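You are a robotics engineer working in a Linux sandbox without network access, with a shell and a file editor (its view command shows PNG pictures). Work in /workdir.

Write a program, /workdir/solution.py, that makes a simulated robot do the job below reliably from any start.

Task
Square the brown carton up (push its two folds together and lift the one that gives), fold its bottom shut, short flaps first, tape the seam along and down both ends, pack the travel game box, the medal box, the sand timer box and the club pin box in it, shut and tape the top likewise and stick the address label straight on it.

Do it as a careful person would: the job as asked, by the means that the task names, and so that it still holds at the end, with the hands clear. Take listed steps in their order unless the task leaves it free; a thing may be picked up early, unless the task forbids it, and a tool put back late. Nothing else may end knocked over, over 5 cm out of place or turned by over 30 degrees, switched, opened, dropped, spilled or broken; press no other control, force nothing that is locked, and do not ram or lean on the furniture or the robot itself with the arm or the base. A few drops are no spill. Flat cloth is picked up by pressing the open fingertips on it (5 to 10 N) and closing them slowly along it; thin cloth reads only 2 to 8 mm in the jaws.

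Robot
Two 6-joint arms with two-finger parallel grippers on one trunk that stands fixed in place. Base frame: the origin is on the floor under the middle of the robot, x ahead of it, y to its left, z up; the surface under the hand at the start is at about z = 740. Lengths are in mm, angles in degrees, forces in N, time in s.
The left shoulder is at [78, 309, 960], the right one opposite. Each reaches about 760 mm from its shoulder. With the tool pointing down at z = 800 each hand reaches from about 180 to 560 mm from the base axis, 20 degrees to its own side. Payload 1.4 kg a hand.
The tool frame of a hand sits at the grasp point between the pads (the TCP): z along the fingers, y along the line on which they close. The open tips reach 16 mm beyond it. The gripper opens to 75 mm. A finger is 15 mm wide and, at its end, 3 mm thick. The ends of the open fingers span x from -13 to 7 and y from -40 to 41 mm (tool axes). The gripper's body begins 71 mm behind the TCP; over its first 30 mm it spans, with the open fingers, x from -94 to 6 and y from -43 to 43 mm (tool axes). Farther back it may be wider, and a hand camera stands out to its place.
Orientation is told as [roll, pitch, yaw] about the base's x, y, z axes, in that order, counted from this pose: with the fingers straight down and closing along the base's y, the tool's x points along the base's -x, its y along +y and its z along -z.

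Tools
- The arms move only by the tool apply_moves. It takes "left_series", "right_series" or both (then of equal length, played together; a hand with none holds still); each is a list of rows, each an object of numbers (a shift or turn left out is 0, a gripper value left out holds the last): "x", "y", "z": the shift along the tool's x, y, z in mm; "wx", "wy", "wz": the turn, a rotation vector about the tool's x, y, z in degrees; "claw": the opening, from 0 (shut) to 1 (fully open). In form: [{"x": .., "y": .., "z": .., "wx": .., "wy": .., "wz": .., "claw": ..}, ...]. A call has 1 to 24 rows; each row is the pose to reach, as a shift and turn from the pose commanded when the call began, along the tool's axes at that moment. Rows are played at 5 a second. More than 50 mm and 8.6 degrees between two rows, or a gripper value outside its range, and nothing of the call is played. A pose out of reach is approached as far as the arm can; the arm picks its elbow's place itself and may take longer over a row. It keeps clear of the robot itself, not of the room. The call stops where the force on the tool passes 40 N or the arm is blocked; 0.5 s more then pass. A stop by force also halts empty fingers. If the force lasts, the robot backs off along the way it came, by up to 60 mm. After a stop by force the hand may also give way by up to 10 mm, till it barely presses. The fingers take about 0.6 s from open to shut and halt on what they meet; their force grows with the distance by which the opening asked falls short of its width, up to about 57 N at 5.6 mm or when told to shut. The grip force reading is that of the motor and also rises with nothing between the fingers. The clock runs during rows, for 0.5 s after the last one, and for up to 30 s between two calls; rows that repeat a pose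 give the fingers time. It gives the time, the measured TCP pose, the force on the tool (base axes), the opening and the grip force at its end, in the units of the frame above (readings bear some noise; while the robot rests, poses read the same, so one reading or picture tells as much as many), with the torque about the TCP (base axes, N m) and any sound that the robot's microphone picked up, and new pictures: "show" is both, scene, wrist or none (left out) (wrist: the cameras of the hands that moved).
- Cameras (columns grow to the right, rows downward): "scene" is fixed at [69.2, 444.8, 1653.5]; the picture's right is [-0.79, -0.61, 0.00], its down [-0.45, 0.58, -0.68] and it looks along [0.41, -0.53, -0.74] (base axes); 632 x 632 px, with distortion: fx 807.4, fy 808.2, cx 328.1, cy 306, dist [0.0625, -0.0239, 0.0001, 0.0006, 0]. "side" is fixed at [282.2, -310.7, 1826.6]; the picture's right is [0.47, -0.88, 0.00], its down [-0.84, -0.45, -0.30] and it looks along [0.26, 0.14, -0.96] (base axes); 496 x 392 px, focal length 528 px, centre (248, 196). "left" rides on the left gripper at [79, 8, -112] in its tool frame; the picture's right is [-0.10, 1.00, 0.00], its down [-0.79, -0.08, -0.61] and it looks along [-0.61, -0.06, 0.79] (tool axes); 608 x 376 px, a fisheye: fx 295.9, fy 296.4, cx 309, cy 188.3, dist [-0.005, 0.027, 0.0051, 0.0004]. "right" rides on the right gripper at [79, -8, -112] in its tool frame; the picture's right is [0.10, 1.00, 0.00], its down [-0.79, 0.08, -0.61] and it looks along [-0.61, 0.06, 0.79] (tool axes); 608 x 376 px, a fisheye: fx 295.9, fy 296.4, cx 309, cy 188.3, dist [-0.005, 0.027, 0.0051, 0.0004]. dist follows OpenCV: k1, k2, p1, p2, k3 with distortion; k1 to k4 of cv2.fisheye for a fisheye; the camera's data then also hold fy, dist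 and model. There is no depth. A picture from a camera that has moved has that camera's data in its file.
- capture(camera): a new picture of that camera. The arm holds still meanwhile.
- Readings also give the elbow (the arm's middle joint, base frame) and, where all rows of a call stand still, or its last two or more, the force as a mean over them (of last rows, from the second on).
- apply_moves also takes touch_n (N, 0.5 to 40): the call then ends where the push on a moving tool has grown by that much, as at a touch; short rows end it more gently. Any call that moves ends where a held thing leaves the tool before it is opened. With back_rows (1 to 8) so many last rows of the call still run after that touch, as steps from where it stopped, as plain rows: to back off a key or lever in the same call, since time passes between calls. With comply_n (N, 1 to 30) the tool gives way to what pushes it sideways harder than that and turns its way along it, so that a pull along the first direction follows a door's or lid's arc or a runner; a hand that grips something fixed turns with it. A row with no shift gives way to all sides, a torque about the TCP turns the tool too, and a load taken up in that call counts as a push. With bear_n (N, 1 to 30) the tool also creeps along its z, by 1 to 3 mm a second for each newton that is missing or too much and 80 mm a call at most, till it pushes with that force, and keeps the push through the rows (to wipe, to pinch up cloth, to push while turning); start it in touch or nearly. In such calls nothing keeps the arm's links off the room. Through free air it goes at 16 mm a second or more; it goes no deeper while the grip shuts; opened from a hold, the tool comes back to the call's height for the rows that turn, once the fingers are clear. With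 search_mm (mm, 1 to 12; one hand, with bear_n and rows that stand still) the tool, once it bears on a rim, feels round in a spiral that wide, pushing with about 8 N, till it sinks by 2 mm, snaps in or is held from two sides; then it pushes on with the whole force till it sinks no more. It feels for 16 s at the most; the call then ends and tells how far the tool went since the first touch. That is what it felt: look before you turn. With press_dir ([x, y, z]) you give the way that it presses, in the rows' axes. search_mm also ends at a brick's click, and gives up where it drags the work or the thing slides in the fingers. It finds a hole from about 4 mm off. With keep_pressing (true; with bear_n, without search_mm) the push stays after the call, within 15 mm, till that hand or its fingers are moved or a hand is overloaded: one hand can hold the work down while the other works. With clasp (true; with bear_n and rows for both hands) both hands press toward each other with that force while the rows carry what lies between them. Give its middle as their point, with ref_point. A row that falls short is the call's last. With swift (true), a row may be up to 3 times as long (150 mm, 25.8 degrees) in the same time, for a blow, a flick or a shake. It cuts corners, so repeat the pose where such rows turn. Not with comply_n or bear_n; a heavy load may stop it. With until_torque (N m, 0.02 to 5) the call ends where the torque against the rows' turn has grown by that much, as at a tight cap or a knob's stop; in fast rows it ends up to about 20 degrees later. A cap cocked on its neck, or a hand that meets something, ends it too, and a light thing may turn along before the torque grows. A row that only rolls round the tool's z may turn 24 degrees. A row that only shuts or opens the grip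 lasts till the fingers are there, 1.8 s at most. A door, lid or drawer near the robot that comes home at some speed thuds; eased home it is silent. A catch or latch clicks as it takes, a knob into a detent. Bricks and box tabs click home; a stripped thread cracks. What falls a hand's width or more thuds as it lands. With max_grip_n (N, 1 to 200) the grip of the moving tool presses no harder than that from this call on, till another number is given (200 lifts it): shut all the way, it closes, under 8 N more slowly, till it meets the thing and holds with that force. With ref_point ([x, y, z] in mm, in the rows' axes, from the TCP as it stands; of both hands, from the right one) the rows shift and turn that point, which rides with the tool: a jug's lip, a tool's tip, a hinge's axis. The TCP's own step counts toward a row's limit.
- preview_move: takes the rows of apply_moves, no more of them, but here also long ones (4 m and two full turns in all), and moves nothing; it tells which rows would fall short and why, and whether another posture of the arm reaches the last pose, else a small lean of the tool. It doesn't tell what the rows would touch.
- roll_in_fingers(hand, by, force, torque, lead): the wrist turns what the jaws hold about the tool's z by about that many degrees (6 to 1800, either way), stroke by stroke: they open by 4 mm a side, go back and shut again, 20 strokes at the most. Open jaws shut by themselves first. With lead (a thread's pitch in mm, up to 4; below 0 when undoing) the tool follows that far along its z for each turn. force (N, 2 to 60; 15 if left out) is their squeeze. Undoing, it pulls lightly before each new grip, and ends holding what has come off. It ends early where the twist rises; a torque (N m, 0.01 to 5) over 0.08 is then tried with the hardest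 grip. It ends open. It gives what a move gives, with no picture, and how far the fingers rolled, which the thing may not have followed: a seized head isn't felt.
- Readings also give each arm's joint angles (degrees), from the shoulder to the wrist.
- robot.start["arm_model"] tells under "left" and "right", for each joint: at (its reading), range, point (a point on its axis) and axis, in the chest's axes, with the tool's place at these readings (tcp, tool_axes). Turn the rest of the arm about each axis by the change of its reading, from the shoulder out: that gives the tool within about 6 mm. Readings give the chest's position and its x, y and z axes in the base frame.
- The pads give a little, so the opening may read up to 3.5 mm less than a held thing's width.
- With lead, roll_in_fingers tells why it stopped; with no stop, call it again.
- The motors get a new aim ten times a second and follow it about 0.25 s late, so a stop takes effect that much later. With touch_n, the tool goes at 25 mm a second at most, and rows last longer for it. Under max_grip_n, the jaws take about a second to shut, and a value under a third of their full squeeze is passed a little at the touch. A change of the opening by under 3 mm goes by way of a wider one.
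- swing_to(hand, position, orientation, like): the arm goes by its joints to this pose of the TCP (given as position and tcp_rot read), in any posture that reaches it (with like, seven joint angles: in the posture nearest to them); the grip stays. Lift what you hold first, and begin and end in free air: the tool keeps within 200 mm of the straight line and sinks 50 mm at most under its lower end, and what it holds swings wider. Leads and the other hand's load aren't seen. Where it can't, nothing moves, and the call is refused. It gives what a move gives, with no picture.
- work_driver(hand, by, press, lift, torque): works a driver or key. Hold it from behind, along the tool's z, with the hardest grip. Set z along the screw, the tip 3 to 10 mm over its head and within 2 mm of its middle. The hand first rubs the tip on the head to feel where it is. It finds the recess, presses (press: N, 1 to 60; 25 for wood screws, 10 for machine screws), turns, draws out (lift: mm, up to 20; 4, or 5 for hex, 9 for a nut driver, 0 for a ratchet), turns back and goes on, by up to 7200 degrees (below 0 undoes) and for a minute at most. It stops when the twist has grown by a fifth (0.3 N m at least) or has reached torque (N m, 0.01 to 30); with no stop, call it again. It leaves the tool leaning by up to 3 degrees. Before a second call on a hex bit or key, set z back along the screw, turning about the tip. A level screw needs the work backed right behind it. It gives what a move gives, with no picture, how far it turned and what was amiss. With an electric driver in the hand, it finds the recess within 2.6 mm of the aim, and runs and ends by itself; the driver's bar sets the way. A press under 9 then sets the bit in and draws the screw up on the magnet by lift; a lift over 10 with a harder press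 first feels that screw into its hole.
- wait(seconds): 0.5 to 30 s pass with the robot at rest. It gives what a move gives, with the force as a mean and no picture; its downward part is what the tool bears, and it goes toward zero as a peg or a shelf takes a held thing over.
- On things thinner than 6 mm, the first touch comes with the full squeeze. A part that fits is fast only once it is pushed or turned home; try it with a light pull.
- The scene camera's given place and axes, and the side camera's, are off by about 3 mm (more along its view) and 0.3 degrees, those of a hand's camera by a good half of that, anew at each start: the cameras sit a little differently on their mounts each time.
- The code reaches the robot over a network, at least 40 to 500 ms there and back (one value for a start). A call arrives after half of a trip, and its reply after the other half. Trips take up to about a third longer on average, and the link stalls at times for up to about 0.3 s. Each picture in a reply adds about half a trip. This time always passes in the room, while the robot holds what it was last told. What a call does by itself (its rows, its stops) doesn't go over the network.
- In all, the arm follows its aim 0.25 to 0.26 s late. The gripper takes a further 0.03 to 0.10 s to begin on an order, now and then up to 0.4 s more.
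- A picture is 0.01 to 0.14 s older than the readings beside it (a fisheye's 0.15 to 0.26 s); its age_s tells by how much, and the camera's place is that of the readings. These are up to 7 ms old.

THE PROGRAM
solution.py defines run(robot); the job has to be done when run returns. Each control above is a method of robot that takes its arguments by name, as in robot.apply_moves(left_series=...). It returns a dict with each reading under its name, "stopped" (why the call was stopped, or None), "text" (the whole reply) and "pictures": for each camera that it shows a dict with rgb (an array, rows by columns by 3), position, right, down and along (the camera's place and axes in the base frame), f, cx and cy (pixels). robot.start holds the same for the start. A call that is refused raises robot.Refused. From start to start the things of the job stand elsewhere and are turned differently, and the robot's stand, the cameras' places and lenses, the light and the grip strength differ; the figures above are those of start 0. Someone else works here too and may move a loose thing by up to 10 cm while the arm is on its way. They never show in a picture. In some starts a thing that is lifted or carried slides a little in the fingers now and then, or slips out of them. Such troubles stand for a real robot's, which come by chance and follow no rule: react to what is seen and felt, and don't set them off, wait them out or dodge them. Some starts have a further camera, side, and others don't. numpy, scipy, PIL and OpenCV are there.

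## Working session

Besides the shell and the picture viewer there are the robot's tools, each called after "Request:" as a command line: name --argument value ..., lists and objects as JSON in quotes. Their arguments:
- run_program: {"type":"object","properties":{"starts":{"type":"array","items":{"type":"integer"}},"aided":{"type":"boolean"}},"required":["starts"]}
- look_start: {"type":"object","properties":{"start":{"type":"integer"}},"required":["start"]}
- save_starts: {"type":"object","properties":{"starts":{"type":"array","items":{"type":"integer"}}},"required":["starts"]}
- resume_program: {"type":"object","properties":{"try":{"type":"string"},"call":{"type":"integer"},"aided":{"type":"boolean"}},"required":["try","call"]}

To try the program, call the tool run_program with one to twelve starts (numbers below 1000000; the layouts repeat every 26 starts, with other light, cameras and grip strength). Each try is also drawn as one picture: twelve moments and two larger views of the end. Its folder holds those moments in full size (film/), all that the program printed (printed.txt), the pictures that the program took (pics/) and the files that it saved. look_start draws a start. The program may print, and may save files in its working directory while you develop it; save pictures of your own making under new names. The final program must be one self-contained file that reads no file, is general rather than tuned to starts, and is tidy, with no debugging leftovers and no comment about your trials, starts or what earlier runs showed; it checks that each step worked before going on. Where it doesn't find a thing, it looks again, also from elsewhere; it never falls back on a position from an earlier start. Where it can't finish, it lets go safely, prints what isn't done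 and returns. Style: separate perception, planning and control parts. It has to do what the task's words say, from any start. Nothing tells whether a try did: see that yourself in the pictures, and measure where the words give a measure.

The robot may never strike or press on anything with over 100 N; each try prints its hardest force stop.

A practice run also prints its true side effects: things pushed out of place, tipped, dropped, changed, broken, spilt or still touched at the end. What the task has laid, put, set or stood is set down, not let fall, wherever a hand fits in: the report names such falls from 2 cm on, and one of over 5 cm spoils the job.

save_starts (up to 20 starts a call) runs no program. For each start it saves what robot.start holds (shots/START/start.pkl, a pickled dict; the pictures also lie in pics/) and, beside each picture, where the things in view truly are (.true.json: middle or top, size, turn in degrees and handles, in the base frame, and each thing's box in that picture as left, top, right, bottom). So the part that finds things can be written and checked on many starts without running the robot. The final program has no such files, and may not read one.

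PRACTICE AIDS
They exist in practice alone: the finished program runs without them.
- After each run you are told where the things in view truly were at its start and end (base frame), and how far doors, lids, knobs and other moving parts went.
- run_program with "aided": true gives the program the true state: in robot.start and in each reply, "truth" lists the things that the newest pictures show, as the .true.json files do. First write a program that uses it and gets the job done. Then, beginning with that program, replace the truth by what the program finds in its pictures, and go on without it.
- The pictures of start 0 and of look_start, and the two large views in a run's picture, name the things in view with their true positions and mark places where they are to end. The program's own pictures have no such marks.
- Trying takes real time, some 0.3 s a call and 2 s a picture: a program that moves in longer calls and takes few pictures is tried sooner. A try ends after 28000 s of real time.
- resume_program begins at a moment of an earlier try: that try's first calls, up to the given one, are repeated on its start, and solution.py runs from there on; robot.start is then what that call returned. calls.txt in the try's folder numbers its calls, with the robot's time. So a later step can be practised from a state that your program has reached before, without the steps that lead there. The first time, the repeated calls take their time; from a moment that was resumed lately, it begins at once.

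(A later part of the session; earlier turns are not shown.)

```bash
cd /workdir && cat src/geom.py src/body.py src/ctl0.py
```

```text
import math

import cv2
import numpy as np
from scipy.spatial.distance import cdist
from scipy.spatial.transform import Rotation

# ----------------------------------------------------------------------------
# Geometry: poses are 4 x 4 matrices in the base frame, in mm and degrees
# ----------------------------------------------------------------------------
X, Y, Z = np.eye(3)
FINGERS_DOWN = np.diag([-1.0, 1.0, -1.0])


def vec(*values):
    return np.array(values, float)


def unit(v):
    return np.asarray(v, float) / (np.linalg.norm(v) + 1e-12)


def turn(axis, degrees):
    return cv2.Rodrigues(unit(axis) * math.radians(degrees))[0]


def rotvec(R):
    return Rotation.from_matrix(R[:3, :3]).as_rotvec(degrees=True)


def from_rotvec(w):
    return cv2.Rodrigues(np.radians(np.asarray(w, float)))[0]


def pose(p=(0, 0, 0), R=np.eye(3)):
    T = np.eye(4)
    T[:3, :3], T[:3, 3] = R, p
    return T


def inv(T):
    return pose(-T[:3, :3].T @ T[:3, 3], T[:3, :3].T)


def apply(T, points):
    return np.asarray(points, float) @ T[:3, :3].T + T[:3, 3]


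def shifted(T, d):
    return pose(T[:3, 3] + d, T[:3, :3])


def about(point, axis, degrees):
    """The motion that turns about a line."""
    R = turn(axis, degrees)
    return pose(np.asarray(point, float) - R @ point, R)


def axes(z, x=None, y=None):
    """A rotation with this z axis and with its x (or y) axis near the given one."""
    z = unit(z)
    if x is None:
        x = np.cross(y, z)
    x = unit(x - np.dot(x, z) * z)
    return np.column_stack([x, np.cross(z, x), z])


def rpy_to_rot(rpy):
    return Rotation.from_euler("xyz", rpy, degrees=True).as_matrix() @ FINGERS_DOWN


def rot_to_rpy(R):
    return Rotation.from_matrix(R[:3, :3] @ FINGERS_DOWN).as_euler("xyz", degrees=True)


def blend(A, B, s):
    R = A[:3, :3] @ from_rotvec(s * rotvec(A[:3, :3].T @ B[:3, :3]))
    return pose((1 - s) * A[:3, 3] + s * B[:3, 3], R)


def gap(A, B):
    """Distance and angle between two poses."""
    cos = (np.trace(A[:3, :3].T @ B[:3, :3]) - 1) / 2
    return np.linalg.norm(A[:3, 3] - B[:3, 3]), math.degrees(math.acos(min(1.0, max(-1.0, cos))))


def wrap(degrees, period=360.0):
    return (degrees + period / 2) % period - period / 2


def heading(v):
    return math.degrees(math.atan2(v[1], v[0]))


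def level(degrees):
    return vec(math.cos(math.radians(degrees)), math.sin(math.radians(degrees)), 0)


# ----------------------------------------------------------------------------
# The arms' kinematics
# ----------------------------------------------------------------------------
SIDE = {"left": 1.0, "right": -1.0}
ARM_BASE = {hand: vec(60, 300 * s, 960) for hand, s in SIDE.items()}
SHOULDER_OUT, UPPER_ARM, WRIST_LINK = 20.0, 264.0, 74.0
FOREARM, FOREARM_BEND = math.hypot(245, 60), math.atan2(60, 245)
WRIST_IN_TOOL = vec(-44, 0, -166.3)
JOINT_RANGE = np.array([[-148, 173], [-88, 118], [2, 175], [-88, 88], [2, 178], [-118, 118]], float)


def solve_arm(hand, T):
    """Joint angles and the points shoulder, elbow, wrist pitch, wrist for a pose; None out of reach."""
    R = T[:3, :3]
    wrist = T[:3, 3] + R @ WRIST_IN_TOOL
    d = wrist - ARM_BASE[hand]
    azimuth = math.atan2(d[1], d[0])
    out = vec(math.cos(azimuth), math.sin(azimuth), 0)
    normal = vec(-out[1], out[0], 0)
    z = R[:, 2]
    link = z - (z @ normal) * normal
    size = math.sqrt(link @ link)
    if size < 1e-3:
        return None
    link = link / size
    u = math.hypot(d[0], d[1]) - SHOULDER_OUT - WRIST_LINK * (link @ out)
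    v = d[2] - WRIST_LINK * link[2]
    cos = (u * u + v * v - UPPER_ARM ** 2 - FOREARM ** 2) / (2 * UPPER_ARM * FOREARM)
    if abs(cos) > 1:
        return None
    bend = math.acos(cos)
    upper = math.atan2(v, u) + math.atan2(FOREARM * math.sin(bend), UPPER_ARM + FOREARM * cos)
    fore = upper - bend - FOREARM_BEND
    pitch = math.atan2(link[2], link @ out)
    x_unrolled = link[2] * out - (link @ out) * Z
    y_unrolled = vec(z[1] * x_unrolled[2] - z[2] * x_unrolled[1], z[2] * x_unrolled[0] - z[0] * x_unrolled[2],
                     z[0] * x_unrolled[1] - z[1] * x_unrolled[0])
    roll = math.atan2(R[:, 0] @ y_unrolled, R[:, 0] @ x_unrolled)
    s = SIDE[hand]
    q = np.degrees([-s * azimuth, math.pi / 2 - upper, bend + FOREARM_BEND, fore - pitch,
                    math.pi / 2 + s * math.asin(max(-1.0, min(1.0, z @ normal))), -s * roll])
    q[3] = wrap(q[3])
    shoulder = ARM_BASE[hand] + SHOULDER_OUT * out
    elbow = shoulder + UPPER_ARM * (math.cos(upper) * out + math.sin(upper) * Z)
    return q, np.array([shoulder, elbow, wrist - WRIST_LINK * link, wrist])


def arm_frames(hand, q):
    """The tool's pose, and each joint's point and axis, for joint angles."""
    s = SIDE[hand]
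    points = np.array([[0, 0, 0], [20, 0, 0], [20, 0, 264], [265, 0, 324], [339, 0, 324], [339, 0, 324]]) + ARM_BASE[hand]
    joint_axes = np.array([-s * Z, Y, Y, Y, s * Z, -s * X])
    T = np.eye(4)
    for i, angle in enumerate(q - vec(0, 0, 90, 0, 90, 0)):
        step = about(points[i], joint_axes[i], angle)
        points[i], joint_axes[i] = apply(T, points[i]), T[:3, :3] @ joint_axes[i]
        T = T @ step
    return T @ pose(ARM_BASE[hand] + [505.3, 0, 280], np.column_stack([-Z, Y, X])), points, joint_axes


def joint_margin(hand, T):
    """Degrees left to the nearest joint limit or to the stretched elbow; negative out of reach."""
    solution = solve_arm(hand, T)
    if solution is None:
        return -90.0
    q = solution[0]
    return min(np.min(q - JOINT_RANGE[:, 0]), np.min(JOINT_RANGE[:, 1] - q), q[2] - 24.0)


# ----------------------------------------------------------------------------
# Cameras
# ----------------------------------------------------------------------------
class View:
    """One picture with its camera."""

    def __init__(self, picture, name=""):
        self.name = name
        self.rgb = np.asarray(picture["rgb"])
        R = np.column_stack([picture["right"], picture["down"], picture["along"]]).astype(float)
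        u, _, vt = np.linalg.svd(R)
        self.T = pose(picture["position"], u @ vt)
        self.focal = vec(picture["f"], picture.get("fy", picture["f"]))
        self.centre = vec(picture["cx"], picture["cy"])
        self.dist = np.asarray(picture.get("dist", np.zeros(5)), float)
        self.fisheye = picture.get("model") == "fisheye"
        self.size = self.rgb.shape[1], self.rgb.shape[0]

    @property
    def position(self):
        return self.T[:3, 3]

    def project(self, points):
        return self.pixels((np.asarray(points, float) - self.T[:3, 3]) @ self.T[:3, :3])

    def pixels(self, p):
        """Pixels of points in the camera's own frame."""
        x, y, z = p[..., 0], p[..., 1], p[..., 2]
        k = self.dist
        if self.fisheye:
            r = np.hypot(x, y) + 1e-9
            a = np.arctan2(r, z)
            a2 = np.minimum(a * a, 3.0)
            s = a * (1 + a2 * (k[0] + a2 * (k[1] + a2 * (k[2] + a2 * k[3])))) / r
            u, v = x * s, y * s
        else:
            z = np.maximum(z, 1e-3)
            x, y = x / z, y / z
            r2 = np.minimum(x * x + y * y, 1.0)
            s = 1 + r2 * (k[0] + r2 * (k[1] + r2 * k[4]))
            u = x * s + 2 * k[2] * x * y + k[3] * (r2 + 2 * x * x)
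            v = y * s + 2 * k[3] * x * y + k[2] * (r2 + 2 * y * y)
        return np.stack([u, v], -1) * self.focal + self.centre - 0.5

    def rays(self, pixels):
        """Unit directions in the base frame."""
        d = (np.asarray(pixels, float) + 0.5 - self.centre) / self.focal
        k = self.dist
        if self.fisheye:
            r = np.hypot(d[..., 0], d[..., 1]) + 1e-9
            a = r.copy()
            for _ in range(10):
                a2 = a * a
                a = r / (1 + a2 * (k[0] + a2 * (k[1] + a2 * (k[2] + a2 * k[3]))))
            own = np.concatenate([d * (np.sin(a) / r)[..., None], np.cos(a)[..., None]], -1)
        else:
            own = np.concatenate([d, np.ones_like(d[..., :1])], -1)
            for _ in range(6):
                own[..., :2] += d - (self.pixels(own) + 0.5 - self.centre) / self.focal
            own /= np.linalg.norm(own, axis=-1, keepdims=True)
        return own @ self.T[:3, :3].T

    def on_plane(self, pixels, z):
        d = self.rays(pixels)
        return self.position + d * ((z - self.position[2]) / np.minimum(d[..., 2], -1e-6))[..., None]

    def inside(self, pixels, margin=0):
        return np.all((pixels >= margin) & (pixels <= vec(*self.size) - 1 - margin), axis=-1)

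# ----------------------------------------------------------------------------
# The robot's own shape, as balls (x, y, z, radius)
# ----------------------------------------------------------------------------
def _line(a, b, radius, step):
    n = max(1, math.ceil(np.linalg.norm(np.subtract(b, a)) / step))
    return np.column_stack([np.linspace(a, b, n + 1), np.full(n + 1, radius)])


def _finger():
    """A finger that closes toward -y and whose pad lies in y = 0."""
    profile = [(17, -7, 4, 3), (8, -14, 4.5, 5.5), (0, -20, 5, 8), (-12, -31, 5.5, 11.5), (-25, -42, 6, 15),
               (-35, -56, 7, 18), (-45, -70, 7.5, 21), (-54, -94, 8, 24)]
    return np.vstack([_line((x0, y, z), (x1, y, z), 0, 14) for z, x0, x1, thick in profile for y in (0, thick)])


FINGER = _finger()
PALM = np.vstack([_line((x, -33, -76), (x, 33, -76), 12, 16) for x in (-83, -63, -43, -23, -3)]
                 + [_line((-44, 0, -112), (-44, 0, -185), 30, 18), _line((-10, 0, -120), (70, 0, -120), 7, 12)])
RAILS = np.array([[x, 0, -68, 8] for x in (-86, -65, -43, -21, 0)], float)


def hand_balls(hand, opening):
    """The hand in its tool frame; the fingers come first."""
    flip = vec(1, -1, 1, 1)
    finger, rail = FINGER + [0, opening / 2, 0, 0], RAILS + [0, max(35.0, opening / 2 + 16), 0, 0]
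    return np.vstack([finger, finger * flip, rail, rail * flip, PALM, [[85, 8 * SIDE[hand], -117, 17]]])


def arm_balls(hand, joints):
    """The arm in the base frame, from the points that solve_arm gives."""
    shoulder, elbow, pitch, wrist = joints
    link = unit(wrist - pitch)
    out = unit((shoulder - ARM_BASE[hand]) * [1, 1, 0])
    over = (link @ out) * Z - link[2] * out
    fore = unit(pitch - elbow)
    crook = elbow + 60 * ((fore @ out) * Z - fore[2] * out)
    parts = [(shoulder, elbow, 42, 6), (crook, pitch, 38, 8), (wrist + 40 * over, wrist + 75 * over, 34, 2),
             (pitch, pitch + 50 * over + 40 * link, 36, 3)]
    return np.vstack([np.column_stack([np.linspace(a, b, n), np.full(n, r)]) for a, b, r, n in parts])


def placed(T, balls):
    return np.column_stack([apply(T, balls[:, :3]), balls[:, 3]])


def box_distance(balls, T, half):
    d = np.abs((balls[:, :3] - T[:3, 3]) @ T[:3, :3]) - half
    return np.linalg.norm(np.maximum(d, 0), axis=1) + np.minimum(d.max(1), 0) - balls[:, 3]


def ball_distance(a, b):
    return (cdist(a[:, :3], b[:, :3]) - a[:, 3:] - b[:, 3]).min()

import builtins, pickle, os, glob
_LOG = open("log.txt", "a")
def print(*a, **k):
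    builtins.print(*a, **k, file=_LOG, flush=True)
HANDS = ("left", "right")
np.set_printoptions(precision=1, suppress=True, linewidth=170)
ERR19 = {"right": vec(0.44,0.12,-0.07,0.35,0.53,-4.3), "left": vec(-0.53,1.08,-0.66,2.42,0.95,-3.65)}
TIP = vec(0, 0, 16)
STIFFNESS = vec(80, 80, 80, 10, 10, 10) * 1000 * math.pi / 180   # N mm per degree

def levers(hand, q, point):
    T, p, a = arm_frames(hand, q)
    return np.cross(a, apply(T, point) - p)

class Aim:
    def __init__(self, T, force=(0, 0, 0), point=TIP):
        self.T, self.force, self.point = T, vec(*force), vec(*point)
    def toward(self, o, s):
        return Aim(blend(self.T, o.T, s), self.force + s * (o.force - self.force), self.point + s * (o.point - self.point))
def as_aim(a): return a if isinstance(a, Aim) else Aim(a)

class Rig:
    def __init__(self, robot, err=ERR19, state=None):
        self.robot = robot
        self.err = err
        self.last = robot.start
        self.n = 0
        self.states = {}
        self.load = {h: None for h in HANDS}
        if state:
            run, n = state
            S = pickle.load(open(glob.glob(f"/workdir/runs/{run:03d}_*")[0] + "/states.pkl", "rb"))
            self.states = {k: v for k, v in S.items() if k <= n}
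            self.cmd, aim, self.last = (dict(d) for d in S[max(self.states)])
            self.aim = {h: Aim(*a) for h, a in aim.items()}
            self.n = n
        else:
            self.cmd = {h: self.nominal(h) for h in HANDS}
            self.aim = {h: Aim(self.read(h)) for h in HANDS}

    def keep(self):
        self.n += 1
        self.states[self.n] = (dict(self.cmd), {h: (a.T, a.force, a.point) for h, a in self.aim.items()}, {k: v for k, v in self.last.items() if k != "pictures"})
        pickle.dump(self.states, open("states.pkl", "wb"))

    def nominal(self, hand):
        return pose(self.last[hand + "_position"], rpy_to_rot(self.last[hand + "_tcp_rot"]))

    def q(self, hand):
        return np.delete(self.last[hand + "_joint angles"], 2)

    def read(self, hand):
        return arm_frames(hand, self.q(hand) + self.err[hand])[0]

    def command(self, hand, aim):
        T = aim.T
        s = solve_arm(hand, T)
        if s is None: raise RuntimeError(f"out of reach {hand} {T[:3,3]} {rot_to_rpy(T)}")
        q = s[0] - self.err[hand] + levers(hand, s[0], aim.point) @ aim.force / STIFFNESS
        if self.load[hand] is not None:
            q = q + levers(hand, s[0], self.load[hand][1]) @ (Z * self.load[hand][0]) / STIFFNESS
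        if np.any(q < JOINT_RANGE[:,0]+.5) or np.any(q > JOINT_RANGE[:,1]-.5) or q[2] < 16: raise RuntimeError(f"limit {hand} {T[:3,3]} {rot_to_rpy(T)} {q}")
        return arm_frames(hand, q)[0]

    def force(self, hand):
        q = self.q(hand)
        tau = (solve_arm(hand, self.cmd[hand])[0] - q) * STIFFNESS
        if self.load[hand] is not None: tau = tau - levers(hand, q, self.load[hand][1]) @ (Z * self.load[hand][0])
        w = 1 / vec(600, 600, 600, 100, 100, 100)
        return np.linalg.lstsq(levers(hand, q, self.aim[hand].point) * w[:, None], tau * w, rcond=None)[0]

    def rows(self, hand, poses, claw):
        B = inv(self.cmd[hand])
        out = []
        for i, T in enumerate(poses):
            D = B @ T
            row = dict(zip(("x", "y", "z", "wx", "wy", "wz"), map(float, [*D[:3, 3], *rotvec(D)])))
            if claw is not None:
                row["claw"] = float(claw)
            out.append(row)
        return out

    def play(self, paths, claw=None, **options):
        claw = claw or {}
        n = max(len(p) for p in paths.values())
        paths = {h: list(p) + [p[-1]] * (n - len(p)) for h, p in paths.items()}
        cmds = {h: [self.command(h, T) for T in p] for h, p in paths.items()}
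        for i in range(0, n, 24):
            args = {h + "_series": self.rows(h, c[i:i + 24], claw.get(h)) for h, c in cmds.items()}
            self.last = self.robot.apply_moves(**args, **options)
            extra = [l for l in self.last["text"].split("\n") if not l.startswith(("stops so", "time", "left_", "right_", "chest", "left joints", "right joints"))]
            if extra: print("  TEXT", extra)
            for h in paths:
                self.aim[h], self.cmd[h] = paths[h][:i + 24][-1], cmds[h][:i + 24][-1]
            bad = self.last["stopped"] or "out of reach" in self.last["text"]
            if bad:
                print("STOP", self.last["stopped"])
                for h in paths:
                    self.aim[h], self.cmd[h] = Aim(self.read(h)), self.nominal(h)
            self.keep()
            if bad: return False
        return True

    def go(self, left=None, right=None, step=40, spin=7.5, claw=None, hold=0, **options):
        goals = {h: [as_aim(a) for a in (g if isinstance(g, list) else [g])] for h, g in (("left", left), ("right", right)) if g is not None}
        paths = {h: [] for h in goals}
        at = {h: self.aim[h] for h in goals}
        for k in range(max(len(g) for g in goals.values())):
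            to = {h: g[min(k, len(g) - 1)] for h, g in goals.items()}
            gaps = np.array([gap(self.command(h, at[h]), self.command(h, to[h])) for h in goals] + [gap(at[h].T, to[h].T) for h in goals])
            n = max(1, math.ceil((gaps / [step, spin]).max()))
            for h in goals:
                paths[h] += [at[h].toward(to[h], (i + 1) / n) for i in range(n)]
            at = to
        for h in paths:
            paths[h] += [paths[h][-1]] * hold
        return self.play(paths, claw, **options)

    def joints(self, left=None, right=None, claw=None, hold=0):
        paths = {}
        for h, T in (("left", left), ("right", right)):
            if T is None: continue
            a, b = solve_arm(h, self.aim[h].T)[0], solve_arm(h, T)[0]
            for n in range(1, 200):
                p = [arm_frames(h, a + (b - a) * i / n)[0] for i in range(n + 1)]
                if all(gap(A, B)[0] < 42 and gap(A, B)[1] < 7.8 for A, B in zip(p, p[1:])): break
            paths[h] = [Aim(T) for T in p[1:] + [p[-1]] * hold]
        return self.play(paths, claw)

    def grip(self, hand, claw, **options):
        return self.play({hand: [self.aim[hand]] * 4}, {hand: claw}, **options)

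    def wait(self, s):
        self.last = self.robot.wait(seconds=s); self.keep()

    def look(self, camera, keys=None):
        r = self.robot.capture(camera=camera)
        self.keep()
        self.seen = r
        v = View(r["pictures"][camera], camera)
        if camera in HANDS: v.T = self.read(camera) @ inv(self.nominal(camera)) @ v.T
        pickle.dump((v.T, {h: self.read(h) for h in HANDS}, r["pictures"][camera], r.get("truth")), open(f"v{self.n:03d}_{camera}.pkl", "wb"))
        if keys: show_truth(r, keys, self.n)
        return v

    def tell(self, tag="", hands=HANDS):
        for h in hands:
            T, A = self.read(h), self.aim[h]
            print(f"[{self.n}] {tag} {h[0]} pt", apply(T, A.point), "err", apply(T, A.point) - apply(A.T, A.point), rotvec(T[:3,:3] @ A.T[:3,:3].T), "F", self.force(h),
                  "w", self.last[h + "_width"])

CAMERA_IN_TOOL = {h: pose([79, 8 * s, -112], axes([-0.6087, -0.061 * s, 0.791], x=[-0.098 * s, 0.995, 0])) for h, s in SIDE.items()}
HAND_POINTS = np.array([[0,40,16],[0,-40,16],[-94,43,-71],[-94,-43,-71],[6,43,-71],[6,-43,-71],[95,0,-112],[-44,0,-200]],float)
def viewpoint(hand, eye, target, floor=810, prefer=None):
    best=None
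    for off in ([0,-10],[0,-18],[15,-15],[-15,-15],[30,-20],[-30,-20]):
      for a in range(0,360,10):
        R = axes(vec(*target)-vec(*eye), x=[0.01,1,0]) @ turn(Z,a) @ turn(Y,off[0]) @ turn(X,off[1])
        T = pose(eye,R) @ inv(CAMERA_IN_TOOL[hand])
        m = joint_margin(hand,T)
        low = apply(T,HAND_POINTS)[:,2].min()
        s = min(m,15)-max(0,floor-low)*2-np.hypot(*off)*0.1
        if prefer is not None: s-=gap(T,prefer)[1]*0.02
        if best is None or s>best[0]: best=(s,T)
    return best

def truth(r):
    return {t['name'].replace('brown carton','c').strip():t for t in (r.get('truth') or [])}
def show_truth(r, keys=None, n=""):
    T=truth(r); out=[]
    for k,t in sorted(T.items()):
        if keys and k!='c' and not any(j in k for j in keys): continue
        if 'now' in t: out.append(f"{k[2:].replace(' flap','')}={t['now']:.1f}")
        elif 'inside' not in k: out.append(f"{k}@{[int(v) for v in t['centre']]} yaw {t['yaw']:.0f} tilt {t['tilt']} z{[int(v) for v in t['foot_top_z']]}")
    print(f'  [{n}] T:', '; '.join(out))

def tip_pose(p, z, x=None, y=None, point=TIP):
    R = axes(z, x=x, y=y)
    return pose(vec(*p) - R @ point, R)
def tip(p, z, x=None, y=None, point=TIP, force=(0,0,0)):
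    return Aim(tip_pose(p, z, x, y, point), force, point)
sin = lambda a: math.sin(math.radians(a))
cos = lambda a: math.cos(math.radians(a))
ROLLER=vec(141,-50,0)
def grasp(t,gx=-45,flip=True,gz=0):
    return pose([gx,-17,gz],axes([sin(t),0,-cos(t)],y=-Y if flip else Y))
def gun(c,psi,s,z,lean):
    d=level(psi);gx=-Z*cos(lean)-d*sin(lean);gy=-d*cos(lean)+Z*sin(lean)
    R=np.column_stack([gx,gy,np.cross(gx,gy)])
    return pose(vec(c[0],c[1],z)+d*s-R@ROLLER,R)
```

```bash
cd /workdir && cat src/vk.py src/x1.py src/edge0.py; cat mk.sh dry.py l.sh v.py util.py
```

```text
def solve_arms(hand, T):
    """solve_arm for a stack of poses; NaN out of reach."""
    R = T[..., :3, :3]
    wrist = T[..., :3, 3] + R @ WRIST_IN_TOOL
    d = wrist - ARM_BASE[hand]
    azimuth = np.arctan2(d[..., 1], d[..., 0])
    out = np.stack([np.cos(azimuth), np.sin(azimuth), 0 * azimuth], -1)
    z = R[..., 2]
    aside = (z * np.cross(Z, out)).sum(-1)
    pitch = np.arctan2(z[..., 2], (z * out).sum(-1))
    lean = lambda angle: np.cos(angle)[..., None] * out + np.sin(angle)[..., None] * Z
    u = np.hypot(d[..., 0], d[..., 1]) - SHOULDER_OUT - WRIST_LINK * np.cos(pitch)
    v = d[..., 2] - WRIST_LINK * np.sin(pitch)
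    c = (u * u + v * v - UPPER_ARM ** 2 - FOREARM ** 2) / (2 * UPPER_ARM * FOREARM)
    bend = np.arccos(np.where(np.abs(c) <= 1, c, np.nan))
    upper = np.arctan2(v, u) + np.arctan2(FOREARM * np.sin(bend), UPPER_ARM + FOREARM * c)
    x_unrolled = lean(pitch - math.pi / 2)
    roll = np.arctan2((R[..., 0] * np.cross(z, x_unrolled)).sum(-1), (R[..., 0] * x_unrolled).sum(-1))
    s = SIDE[hand]
    q = np.degrees(np.stack([-s * azimuth, math.pi / 2 - upper, bend + FOREARM_BEND, upper - bend - FOREARM_BEND - pitch,
                             math.pi / 2 + s * np.arcsin(np.clip(aside, -1, 1)), -s * roll], -1))
    q[..., 3] = wrap(q[..., 3])
    shoulder = ARM_BASE[hand] + SHOULDER_OUT * out
    elbow = shoulder + UPPER_ARM * lean(upper)
    hinge = wrist - WRIST_LINK * lean(pitch)
    over = lean(pitch + math.pi / 2)
    crook = elbow + 60 * lean(upper - bend - FOREARM_BEND + math.pi / 2)
    parts = [(shoulder, elbow, 42, 6), (crook, hinge, 38, 8), (wrist + 40 * over, wrist + 75 * over, 34, 2),
             (hinge, hinge + 50 * over + 40 * lean(pitch), 36, 3)]
    balls = np.stack([np.concatenate([a + (b - a) * t, np.full_like(a[..., :1], r)], -1) for a, b, r, n in parts for t in np.linspace(0, 1, n)], -2)
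    return q, balls

def margins(q):
    m = np.minimum(np.minimum(q - JOINT_RANGE[:, 0], JOINT_RANGE[:, 1] - q).min(-1), q[..., 2] - 24.0)
    return np.nan_to_num(m, nan=-90.0)

def poses(p, R):
    T = np.zeros(np.broadcast_shapes(np.shape(p)[:-1], R.shape[:-2]) + (4, 4))
    T[..., :3, :3], T[..., :3, 3], T[..., 3, 3] = R, p, 1
    return T

def place_many(T, balls):
    p = balls[:, :3] @ np.swapaxes(T[..., :3, :3], -1, -2) + T[..., None, :3, 3]
    return np.concatenate([p, np.broadcast_to(balls[:, 3:], p.shape[:-1] + (1,))], -1)

def boxes_distance(balls, boxes):
    best = np.full(balls.shape[:-2], 999.0)
    for T, half in boxes:
        d = np.abs((balls[..., :3] - T[:3, 3]) @ T[:3, :3]) - half
        best = np.minimum(best, (np.linalg.norm(np.maximum(d, 0), axis=-1) + np.minimum(d.max(-1), 0) - balls[..., 3]).min(-1))
    return best

ROTS = np.array(all_rots(90))
TRUNK = [(pose([0, 0, 858]), vec(130, 400, 38)), (pose([0, 0, 700]), vec(2000, 2000, 40))]
def search(hand, path, opening=0, rots=ROTS, skip=-10, top=3, w=2):
    """path: list of (tip point, boxes)"""
    H = hand_balls(hand, opening); H = H[H[:, 2] < skip]
    T = np.array([poses(p - rots @ TIP, rots) for p, b in path])
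    q, A = solve_arms(hand, T)
    m = margins(q).min(0)
    keep = m > 4
    T, A, m, rots = T[:, keep], A[:, keep], m[keep], rots[keep]
    c = np.min([boxes_distance(np.concatenate([place_many(t, H), a], -2), b + TRUNK) for t, a, (p, b) in zip(T, A, path)], 0)
    s = np.minimum(m, c * w)
    return [(s[i], m[i], c[i], rots[i]) for i in np.argsort(-s)[:top]]
def say(tag,res):
    for s,m,c,R in res: print(tag,f"m {m:.0f} c {c:.0f} z {R[:,2].round(2).tolist()} x {R[:,0].round(2).tolist()}")

def forward(hand, q):
    """Tool poses and the arm's balls for a stack of joint angles."""
    s = SIDE[hand]
    a = np.radians(q)
    azimuth, upper, aside, roll = -s * a[..., 0], math.pi / 2 - a[..., 1], s * (a[..., 4] - math.pi / 2), -s * a[..., 5]
    fore = upper - a[..., 2]
    pitch = fore - a[..., 3]
    out = np.stack([np.cos(azimuth), np.sin(azimuth), 0 * azimuth], -1)
    mix = lambda angle, u, v: np.cos(angle)[..., None] * u + np.sin(angle)[..., None] * v
    lean = lambda angle: mix(angle, out, Z)
    z = mix(aside, lean(pitch), np.cross(Z, out))
    x = mix(roll, lean(pitch - math.pi / 2), np.cross(z, lean(pitch - math.pi / 2)))
    R = np.stack([x, np.cross(z, x), z], -1)
    shoulder = ARM_BASE[hand] + SHOULDER_OUT * out
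    elbow = shoulder + UPPER_ARM * lean(upper)
    hinge = elbow + FOREARM * lean(fore + FOREARM_BEND)
    wrist = hinge + WRIST_LINK * lean(pitch)
    over, crook = lean(pitch + math.pi / 2), elbow + 60 * lean(fore + math.pi / 2)
    parts = [(shoulder, elbow, 42, 6), (crook, hinge, 38, 8), (wrist + 40 * over, wrist + 75 * over, 34, 2),
             (hinge, hinge + 50 * over + 40 * lean(pitch), 36, 3)]
    balls = np.stack([np.concatenate([a + (b - a) * t, np.full_like(a[..., :1], r)], -1) for a, b, r, n in parts for t in np.linspace(0, 1, n)], -2)
    return poses(wrist - R @ WRIST_IN_TOOL, R), balls

JOINT_WEIGHT = vec(7, 7, 5, 4, 3, 1.7)
def route(hand, start, goal, shape, boxes, others, want=20.0):
    def room(q):
        T, arm = forward(hand, q)
        B = np.concatenate([place_many(T, shape), arm], -2)
        d = boxes_distance(B, boxes)
        lo, hi = B[..., :3].min((0, 1)) - 120, B[..., :3].max((0, 1)) + 120
        near = others[np.all((others[:, :3] > lo) & (others[:, :3] < hi), 1)]
        if len(near):
            flat = B.reshape(-1, 4)
            d = np.minimum(d, (cdist(flat[:, :3], near[:, :3]) - flat[:, 3:] - near[:, 3]).reshape(len(q), -1).min(1) - 5)
        return d
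    ends = np.array([start, goal]); end_room = room(ends)
    length = lambda d: np.linalg.norm(d * JOINT_WEIGHT, axis=-1)
    def free(a, b):
        q = np.linspace(a, b, int(length(b - a) / 20) + 2)
        need = np.minimum(want, (end_room - 1 + 0.1 * length(q[:, None] - ends)).min(1))
        return all(np.all(room(q[k::3]) >= need[k::3]) for k in range(min(3, len(q))))
    if free(start, goal): return [start, goal]
    rng = np.random.default_rng(0)
    trees = [[[start]], [[goal]]]
    for i in range(1500):
        mine, theirs = trees[i % 2], trees[1 - i % 2]
        spread = rng.choice([25, 60, 120, 200])
        q = mine[rng.integers(len(mine))][-1] + rng.normal(size=6) * spread / JOINT_WEIGHT / 2
        if margins(q) < 3: continue
        nearest = lambda tree: min(tree, key=lambda p: length(p[-1] - q))
        stem = nearest(mine)
        if not free(stem[-1], q): continue
        mine.append(stem + [q])
        other = nearest(theirs)
        if free(q, other[-1]):
            path = (stem + [q] + other[::-1])[::1 if i % 2 == 0 else -1]
            for _ in range(2):
                path = [p for a, b in zip(path, path[1:]) for p in np.linspace(a, b, 3, endpoint=False)] + [goal]
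                short, k = [start], 0
                while k < len(path) - 1:
                    k = next((j for j in range(len(path) - 1, k + 1, -1) if free(path[k], path[j])), k + 1)
                    short.append(path[k])
                path = short
            return path
    raise RuntimeError(f"no route {hand} {end_room}")

GUN_BALLS = np.vstack([_line((-140, -17, 0), (-20, -17, 0), 20, 20), [[37, 7, 0, 60], [141, -50, 15, 17], [141, -50, -15, 17]], _line((60, -30, 0), (120, -40, 0), 32, 20)])
def travel(g, hand, T, boxes, claw=None, held=None):
    other = "left" if hand == "right" else "right"
    To = g.aim[other].T
    others = np.vstack([placed(To, hand_balls(other, 75)[::2]), solve_arms(other, To)[1]])
    shape = hand_balls(hand, g.last[hand + "_width"] if claw is None else 75 * claw)
    if held is not None: shape = np.vstack([shape, held])
    path = route(hand, solve_arm(hand, g.aim[hand].T)[0], solve_arm(hand, T)[0], shape, boxes + TRUNK, others)
    out = []
    for a, b in zip(path, path[1:]):
        for n in range(1, 200):
            p = forward(hand, np.linspace(a, b, n + 1))[0]
            if all(gap(A, B)[0] < 42 and gap(A, B)[1] < 7.8 for A, B in zip(p, p[1:])): break
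        out += [Aim(T) for T in p[1:]]
    print("travel", hand, len(path), len(out))
    return g.play({hand: out}, None if claw is None else {hand: claw})
STUFF19 = [(pose(c, turn(Z, a)), vec(*s) / 2) for c, a, s in [((277,9,757),-129,(115,52,34)),((562,-93,753),-63,(56,50,26)),((274,145,757),165,(85,34,34)),((452,147,752),-104,(60,40,24)),((550,70,777),-90,(120,150,75)),((760,-230,850),0,(160,420,240))]]
GUN19 = [(pose((414,-586,769), turn(Z, 10)), vec(155,63,30))]
def Kpose(x,y,yaw,phi,lift=0):
    """carton centre frame; phi 0 lying (bottom toward robot), 90 bottom up, 180 lying, 270 upright"""
    return pose([x,y,lift],turn(Z,yaw)@turn(X,-phi))
def Kboxes(K,flaps=None,skew=90):
    return [(K@pose([0,0,-75])@T,h) for T,h in carton_panels(skew,flaps).values()]
def two_tip(K,beta,a,at=(0,0),side=-1,f=0,off=0):
    u=K[:3,:3]@vec(0,cos(beta),sin(beta)); n=-side*K[:3,0]
    z=cos(a)*n+sin(a)*np.cross(n,u)
    R=axes(z,y=u)
    pt=vec(-1.5+5.5*np.clip((R[:,0]@n)*6,-1,1),0,16.5)
    return tip(apply(K,[side*(113.5+off),*at]),z,y=u,point=pt,force=n*f)
def clear(hand,T,opening,boxes,skip=True):
    s=solve_arm(hand,T)
    if s is None: return -99
    H=hand_balls(hand,opening)
    if skip: H=H[H[:,2]<-10]
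    B=np.vstack([placed(T,H),arm_balls(hand,s[1])])
    return min([(B[:,2]-B[:,3]).min()-740]+[box_distance(B,*b).min()*2 for b in boxes])
def all_rots(max_tilt=70):
    out=[]
    for t in range(0,max_tilt+1,10):
        for az in range(0,360,20 if t>10 else 45 if t else 360):
            z=level(az)*sin(t)-Z*cos(t)
            for r in range(0,360,15): out.append(axes(z,x=level(r)))
    return out
def best_rot(hand,path,opening=0,top=1,ok=lambda R:True):
    res=[];best=-99
    for R in all_rots():
        if not ok(R): continue
        s=99
        for p,boxes in path:
            T=pose(p-R@TIP,R); s=min(s,joint_margin(hand,T))
            if s<best-5 or s<5: s=-99;break
            s=min(s,clear(hand,T,opening,boxes))
        if s>-99: res.append((s,R)); best=max(best,s)
    res.sort(key=lambda r:-r[0])
    return res[:top]
def flap_pt(K,wall,end,ang,r,along=0,off=0):
    T,h=dict(zip(carton_panels().keys(),Kboxes(K,{(wall,end):ang})))[wall,end]
    return apply(T,[along,end*(r-FLAP/2),-BOARD/2-off]),T[:3,2]
def cam_fold(K,wall,end,a,R,c,t,V,H,along=0,off=0):
    e,n=flap_pt(K,wall,end,a,FLAP,along)
    P=e-R@c
    d=max(0,(R@(t-c))@n)
    n0=flap_pt(K,wall,end,0,FLAP)[1]
    return Aim(pose(P-n*d+off*(Z-n0),R),-Z*V+n0*H*max(0,1-a/28),t if d>0 else c)
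_prof=np.array([(17,-7,4,3),(0,-20,5,8),(-25,-42,6,15),(-45,-70,7.5,21)],float)
_z=np.arange(17,-45,-2.);_x0,_x1,_t=(np.interp(-_z,-_prof[:,0],_prof[:,i]) for i in (1,2,3))
RIDGES=np.vstack([np.column_stack([x,s*_t,_z]) for x in (_x0,_x1) for s in (1,-1)])
def push_flap(K,wall,end,a,R,r=55,torque=300,off=0,along=0,drag=0.35):
    p,n=flap_pt(K,wall,end,a,r,along); u=unit(flap_pt(K,wall,end,a,r+1,along)[0]-p)
    Q=(RIDGES-[-1.5,0,17])@R.T
    depth=np.where(Q@u+r<=FLAP,Q@n,-99); k=depth.argmax()
    N=torque/(Q[k]@u+r)
    return Aim(pose(p-n*(depth[k]+off)-R@[-1.5,0,17],R),N*(n-drag*u),RIDGES[k])
def back_wall(K,wall,end,R,f,off=0,h=-12):
    p,n=flap_pt(K,wall,end,0,h)
    Q=(RIDGES-[-1.5,0,17])@R.T
    depth=np.where(Q[:,2]<15,Q@n,-99); k=depth.argmax()
    return Aim(pose(p-n*(depth[k]+off)-R@[-1.5,0,17],R),n*f,RIDGES[k])

TABLE = 740.0
LENGTH, WIDTH, BOARD, FLAP = 220.0, 150.0, 3.5, 74.5
WALLS = ("front", "right", "back", "left")
HALF_WALL = {"front": 50.5, "back": 50.5, "left": 47.0, "right": 47.0}


def carton_panels(skew=90.0, flaps=None):
    """The carton's boards as name -> (pose, half sizes).

    Carton frame: origin in the middle of the front wall's inner face, x along that wall toward the right
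    wall, y toward the top, z into the carton. flaps: (wall, end) -> fold angle, end -1 bottom, +1 top.
    """
    up = vec(math.cos(math.radians(skew)), 0, math.sin(math.radians(skew)))
    corners = [-LENGTH / 2 * X, LENGTH / 2 * X, LENGTH / 2 * X + WIDTH * up, -LENGTH / 2 * X + WIDTH * up]
    panels = {}
    for i, wall in enumerate(WALLS):
        a, b = corners[i], corners[(i + 1) % 4]
        along, span = unit(b - a), np.linalg.norm(b - a)
        face = pose((a + b) / 2, np.column_stack([along, Y, np.cross(along, Y)]))
        panels[wall] = face @ pose([0, 0, -BOARD / 2]), vec(span / 2, HALF_WALL[wall], BOARD / 2)
        for end in (-1, 1):
            angle = (flaps or {}).get((wall, end), 0.0)
            hinge = face @ pose([0, end * HALF_WALL[wall], 0], turn(X, end * angle))
            panels[wall, end] = hinge @ pose([0, end * FLAP / 2, -BOARD / 2]), vec(span / 2 - 2.5, FLAP / 2, BOARD / 2)
    return panels


def hidden(boxes, eye, points):
    """Which points some box hides from the eye."""
    out = np.zeros(len(points), bool)
    for T, half in boxes:
        o = (eye - T[:3, 3]) @ T[:3, :3]
        d = (points - eye) @ T[:3, :3]
        d = np.where(np.abs(d) < 1e-9, 1e-9, d)
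        a, b = (-half + 0.2 - o) / d, (half - 0.2 - o) / d
        enter, leave = np.minimum(a, b).max(1), np.maximum(a, b).min(1)
        out |= (enter < leave) & (enter < 0.999) & (leave > 0)
    return out


def box_edges(T, half, eye, step):
    """Points and directions, in the box's frame, along its outline and its broad ridges as the eye sees them."""
    o = (eye - T[:3, 3]) @ T[:3, :3]
    points, dirs = [np.zeros((0, 3))], [np.zeros((0, 3))]
    for k in range(3):
        i, j = (k + 1) % 3, (k + 2) % 3
        n = int(2 * half[k] / step)
        if n < 2:
            continue
        for si in (-1, 1):
            for sj in (-1, 1):
                seen = int(si * o[i] > half[i]) + int(sj * o[j] > half[j])
                if seen == 1 or (seen == 2 and min(half[i], half[j]) > 4):
                    p = np.zeros((n, 3))
                    p[:, k], p[:, i], p[:, j] = ((np.arange(n) + 0.5) / n * 2 - 1) * half[k], si * half[i], sj * half[j]
                    points.append(p)
                    dirs.append(np.tile(np.eye(3)[k], (n, 1)))
    return np.vstack(points), np.vstack(dirs)
#!/bin/bash
# usage: mk.sh exp.py
cat src/geom.py src/body.py src/edge0.py src/ctl0.py src/x1.py src/vk.py $1 > solution.py
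python3 dry.py 2>&1 | tail -3
import os,sys,runpy,tempfile
import numpy as np
os.chdir(tempfile.mkdtemp())
ns={}
src=open('/workdir/solution.py').read().replace('_LOG = open("log.txt", "a")','_LOG = open("/workdir/dry.log","w")')
exec(compile(src,'/workdir/solution.py','exec'),ns)
class Mock:
    def __init__(s):
        import pickle; s.start=pickle.load(open('/workdir/shots/19/start.pkl','rb')); s.rows=0
    def reply(s): return dict(s.start,stopped=None,text='time')
    def apply_moves(s,**k):
        for h in ('left_series','right_series'):
            p=np.zeros(6)
            for r in k.get(h,[]):
                q=np.array([r[a] for a in ('x','y','z','wx','wy','wz')]); assert np.linalg.norm((q-p)[:3])<50,(h,q-p); p=q
        return s.reply()
    def wait(s,**k): return s.reply()
    def capture(s,camera): return s.reply()
ns['run'](Mock()); print('dry ok')
#!/bin/bash
d=$(ls -d /workdir/runs/* | tail -1); cat $d/log.txt
#!/usr/bin/env python3
"""v.py RUN pattern [cols] [scale] [start:stop]: montage of pictures of a run"""
import sys,glob,cv2,numpy as np,os
run=sorted(glob.glob('/workdir/runs/*'))[-1] if sys.argv[1]=='l' else glob.glob(f'/workdir/runs/{int(sys.argv[1]):03d}_*')[0]
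fs=[]
for p in sys.argv[2].split(','): fs+=sorted(glob.glob(f'{run}/{p}'))
cols=int(sys.argv[3]) if len(sys.argv)>3 else 3
sc=float(sys.argv[4]) if len(sys.argv)>4 else 1
if len(sys.argv)>5: fs=eval('fs[%s]'%sys.argv[5])
ims=[]
for f in fs:
    im=cv2.imread(f);im=cv2.resize(im,None,fx=sc,fy=sc,interpolation=cv2.INTER_AREA if sc<1 else cv2.INTER_CUBIC)
    cv2.putText(im,os.path.basename(f)[:-4],(4,14),0,.5,(0,0,255),1);ims.append(im)
rows=[ims[i:i+cols] for i in range(0,len(ims),cols)]
rows=[np.hstack([np.pad(i,((0,max(j.shape[0] for j in r)-i.shape[0]),(0,0),(0,0))) for i in r]) for r in rows]
W=max(r.shape[1] for r in rows)
out=np.vstack([np.pad(r,((0,0),(0,W-r.shape[1]),(0,0))) for r in rows])
cv2.imwrite('/workdir/view/a.jpg',out,[cv2.IMWRITE_JPEG_QUALITY,92]);print(run,len(fs),out.shape)
import sys,os,json,glob,pickle
_s=open('/workdir/src/ctl0.py').read().replace('_LOG = open("log.txt", "a")','_LOG = sys.stdout')
exec(open('/workdir/src/geom.py').read()+open('/workdir/src/body.py').read()+_s+open('/workdir/src/edge0.py').read())
def loadpic(f):
    d=json.load(open(f[:-4]+'.json'));d['rgb']=cv2.imread(f)[:,:,::-1].copy();return d
def trueview(f,err=ERR19):
    v=View(loadpic(f));h=f[:-4].split('_')[-1]
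    if h in HANDS:
        T=v.T@inv(CAMERA_IN_TOOL[h]);q=solve_arm(h,T)[0]
        v.T=arm_frames(h,q+err[h])[0]@CAMERA_IN_TOOL[h]
    return v
def ortho(v,F,xr,yr,s=3,grid=10):
    xs=np.arange(xr[0],xr[1],1/s);ys=np.arange(yr[1],yr[0],-1/s)
    P=np.stack([*np.meshgrid(xs,ys),np.zeros((len(ys),len(xs)))],-1)
    uv=v.project(apply(F,P)).astype(np.float32)
    im=cv2.remap(v.rgb[:,:,::-1].copy(),uv[...,0],uv[...,1],cv2.INTER_CUBIC)
    im=(255*(im/255.)**0.7).astype(np.uint8)
    for x in range(int(np.ceil(xr[0]/grid))*grid,xr[1],grid):
        for y in range(int(np.ceil(yr[0]/grid))*grid,yr[1],grid):
            cv2.circle(im,(int((x-xr[0])*s),int((yr[1]-y)*s)),2 if x%50==0 and y%50==0 else 1,(255,0,0),-1)
        if x%50==0: cv2.putText(im,str(x),(int((x-xr[0])*s),12),0,.4,(255,0,0))
    for y in range(int(np.ceil(yr[0]/50))*50,yr[1],50): cv2.putText(im,str(y),(0,int((yr[1]-y)*s)),0,.4,(255,0,0))
    return im
def show(ims,cols=2):
    rows=[ims[i:i+cols] for i in range(0,len(ims),cols)]
    rows=[np.hstack([np.pad(i,((0,max(j.shape[0] for j in r)-i.shape[0]),(0,0),(0,0))) for i in r]) for r in rows]
    W=max(r.shape[1] for r in rows)
    cv2.imwrite('/workdir/view/a.jpg',np.vstack([np.pad(r,((0,0),(0,W-r.shape[1]),(0,0))) for r in rows]),[cv2.IMWRITE_JPEG_QUALITY,92])
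exec(open('/workdir/src/x1.py').read()+open('/workdir/src/vk.py').read())
```

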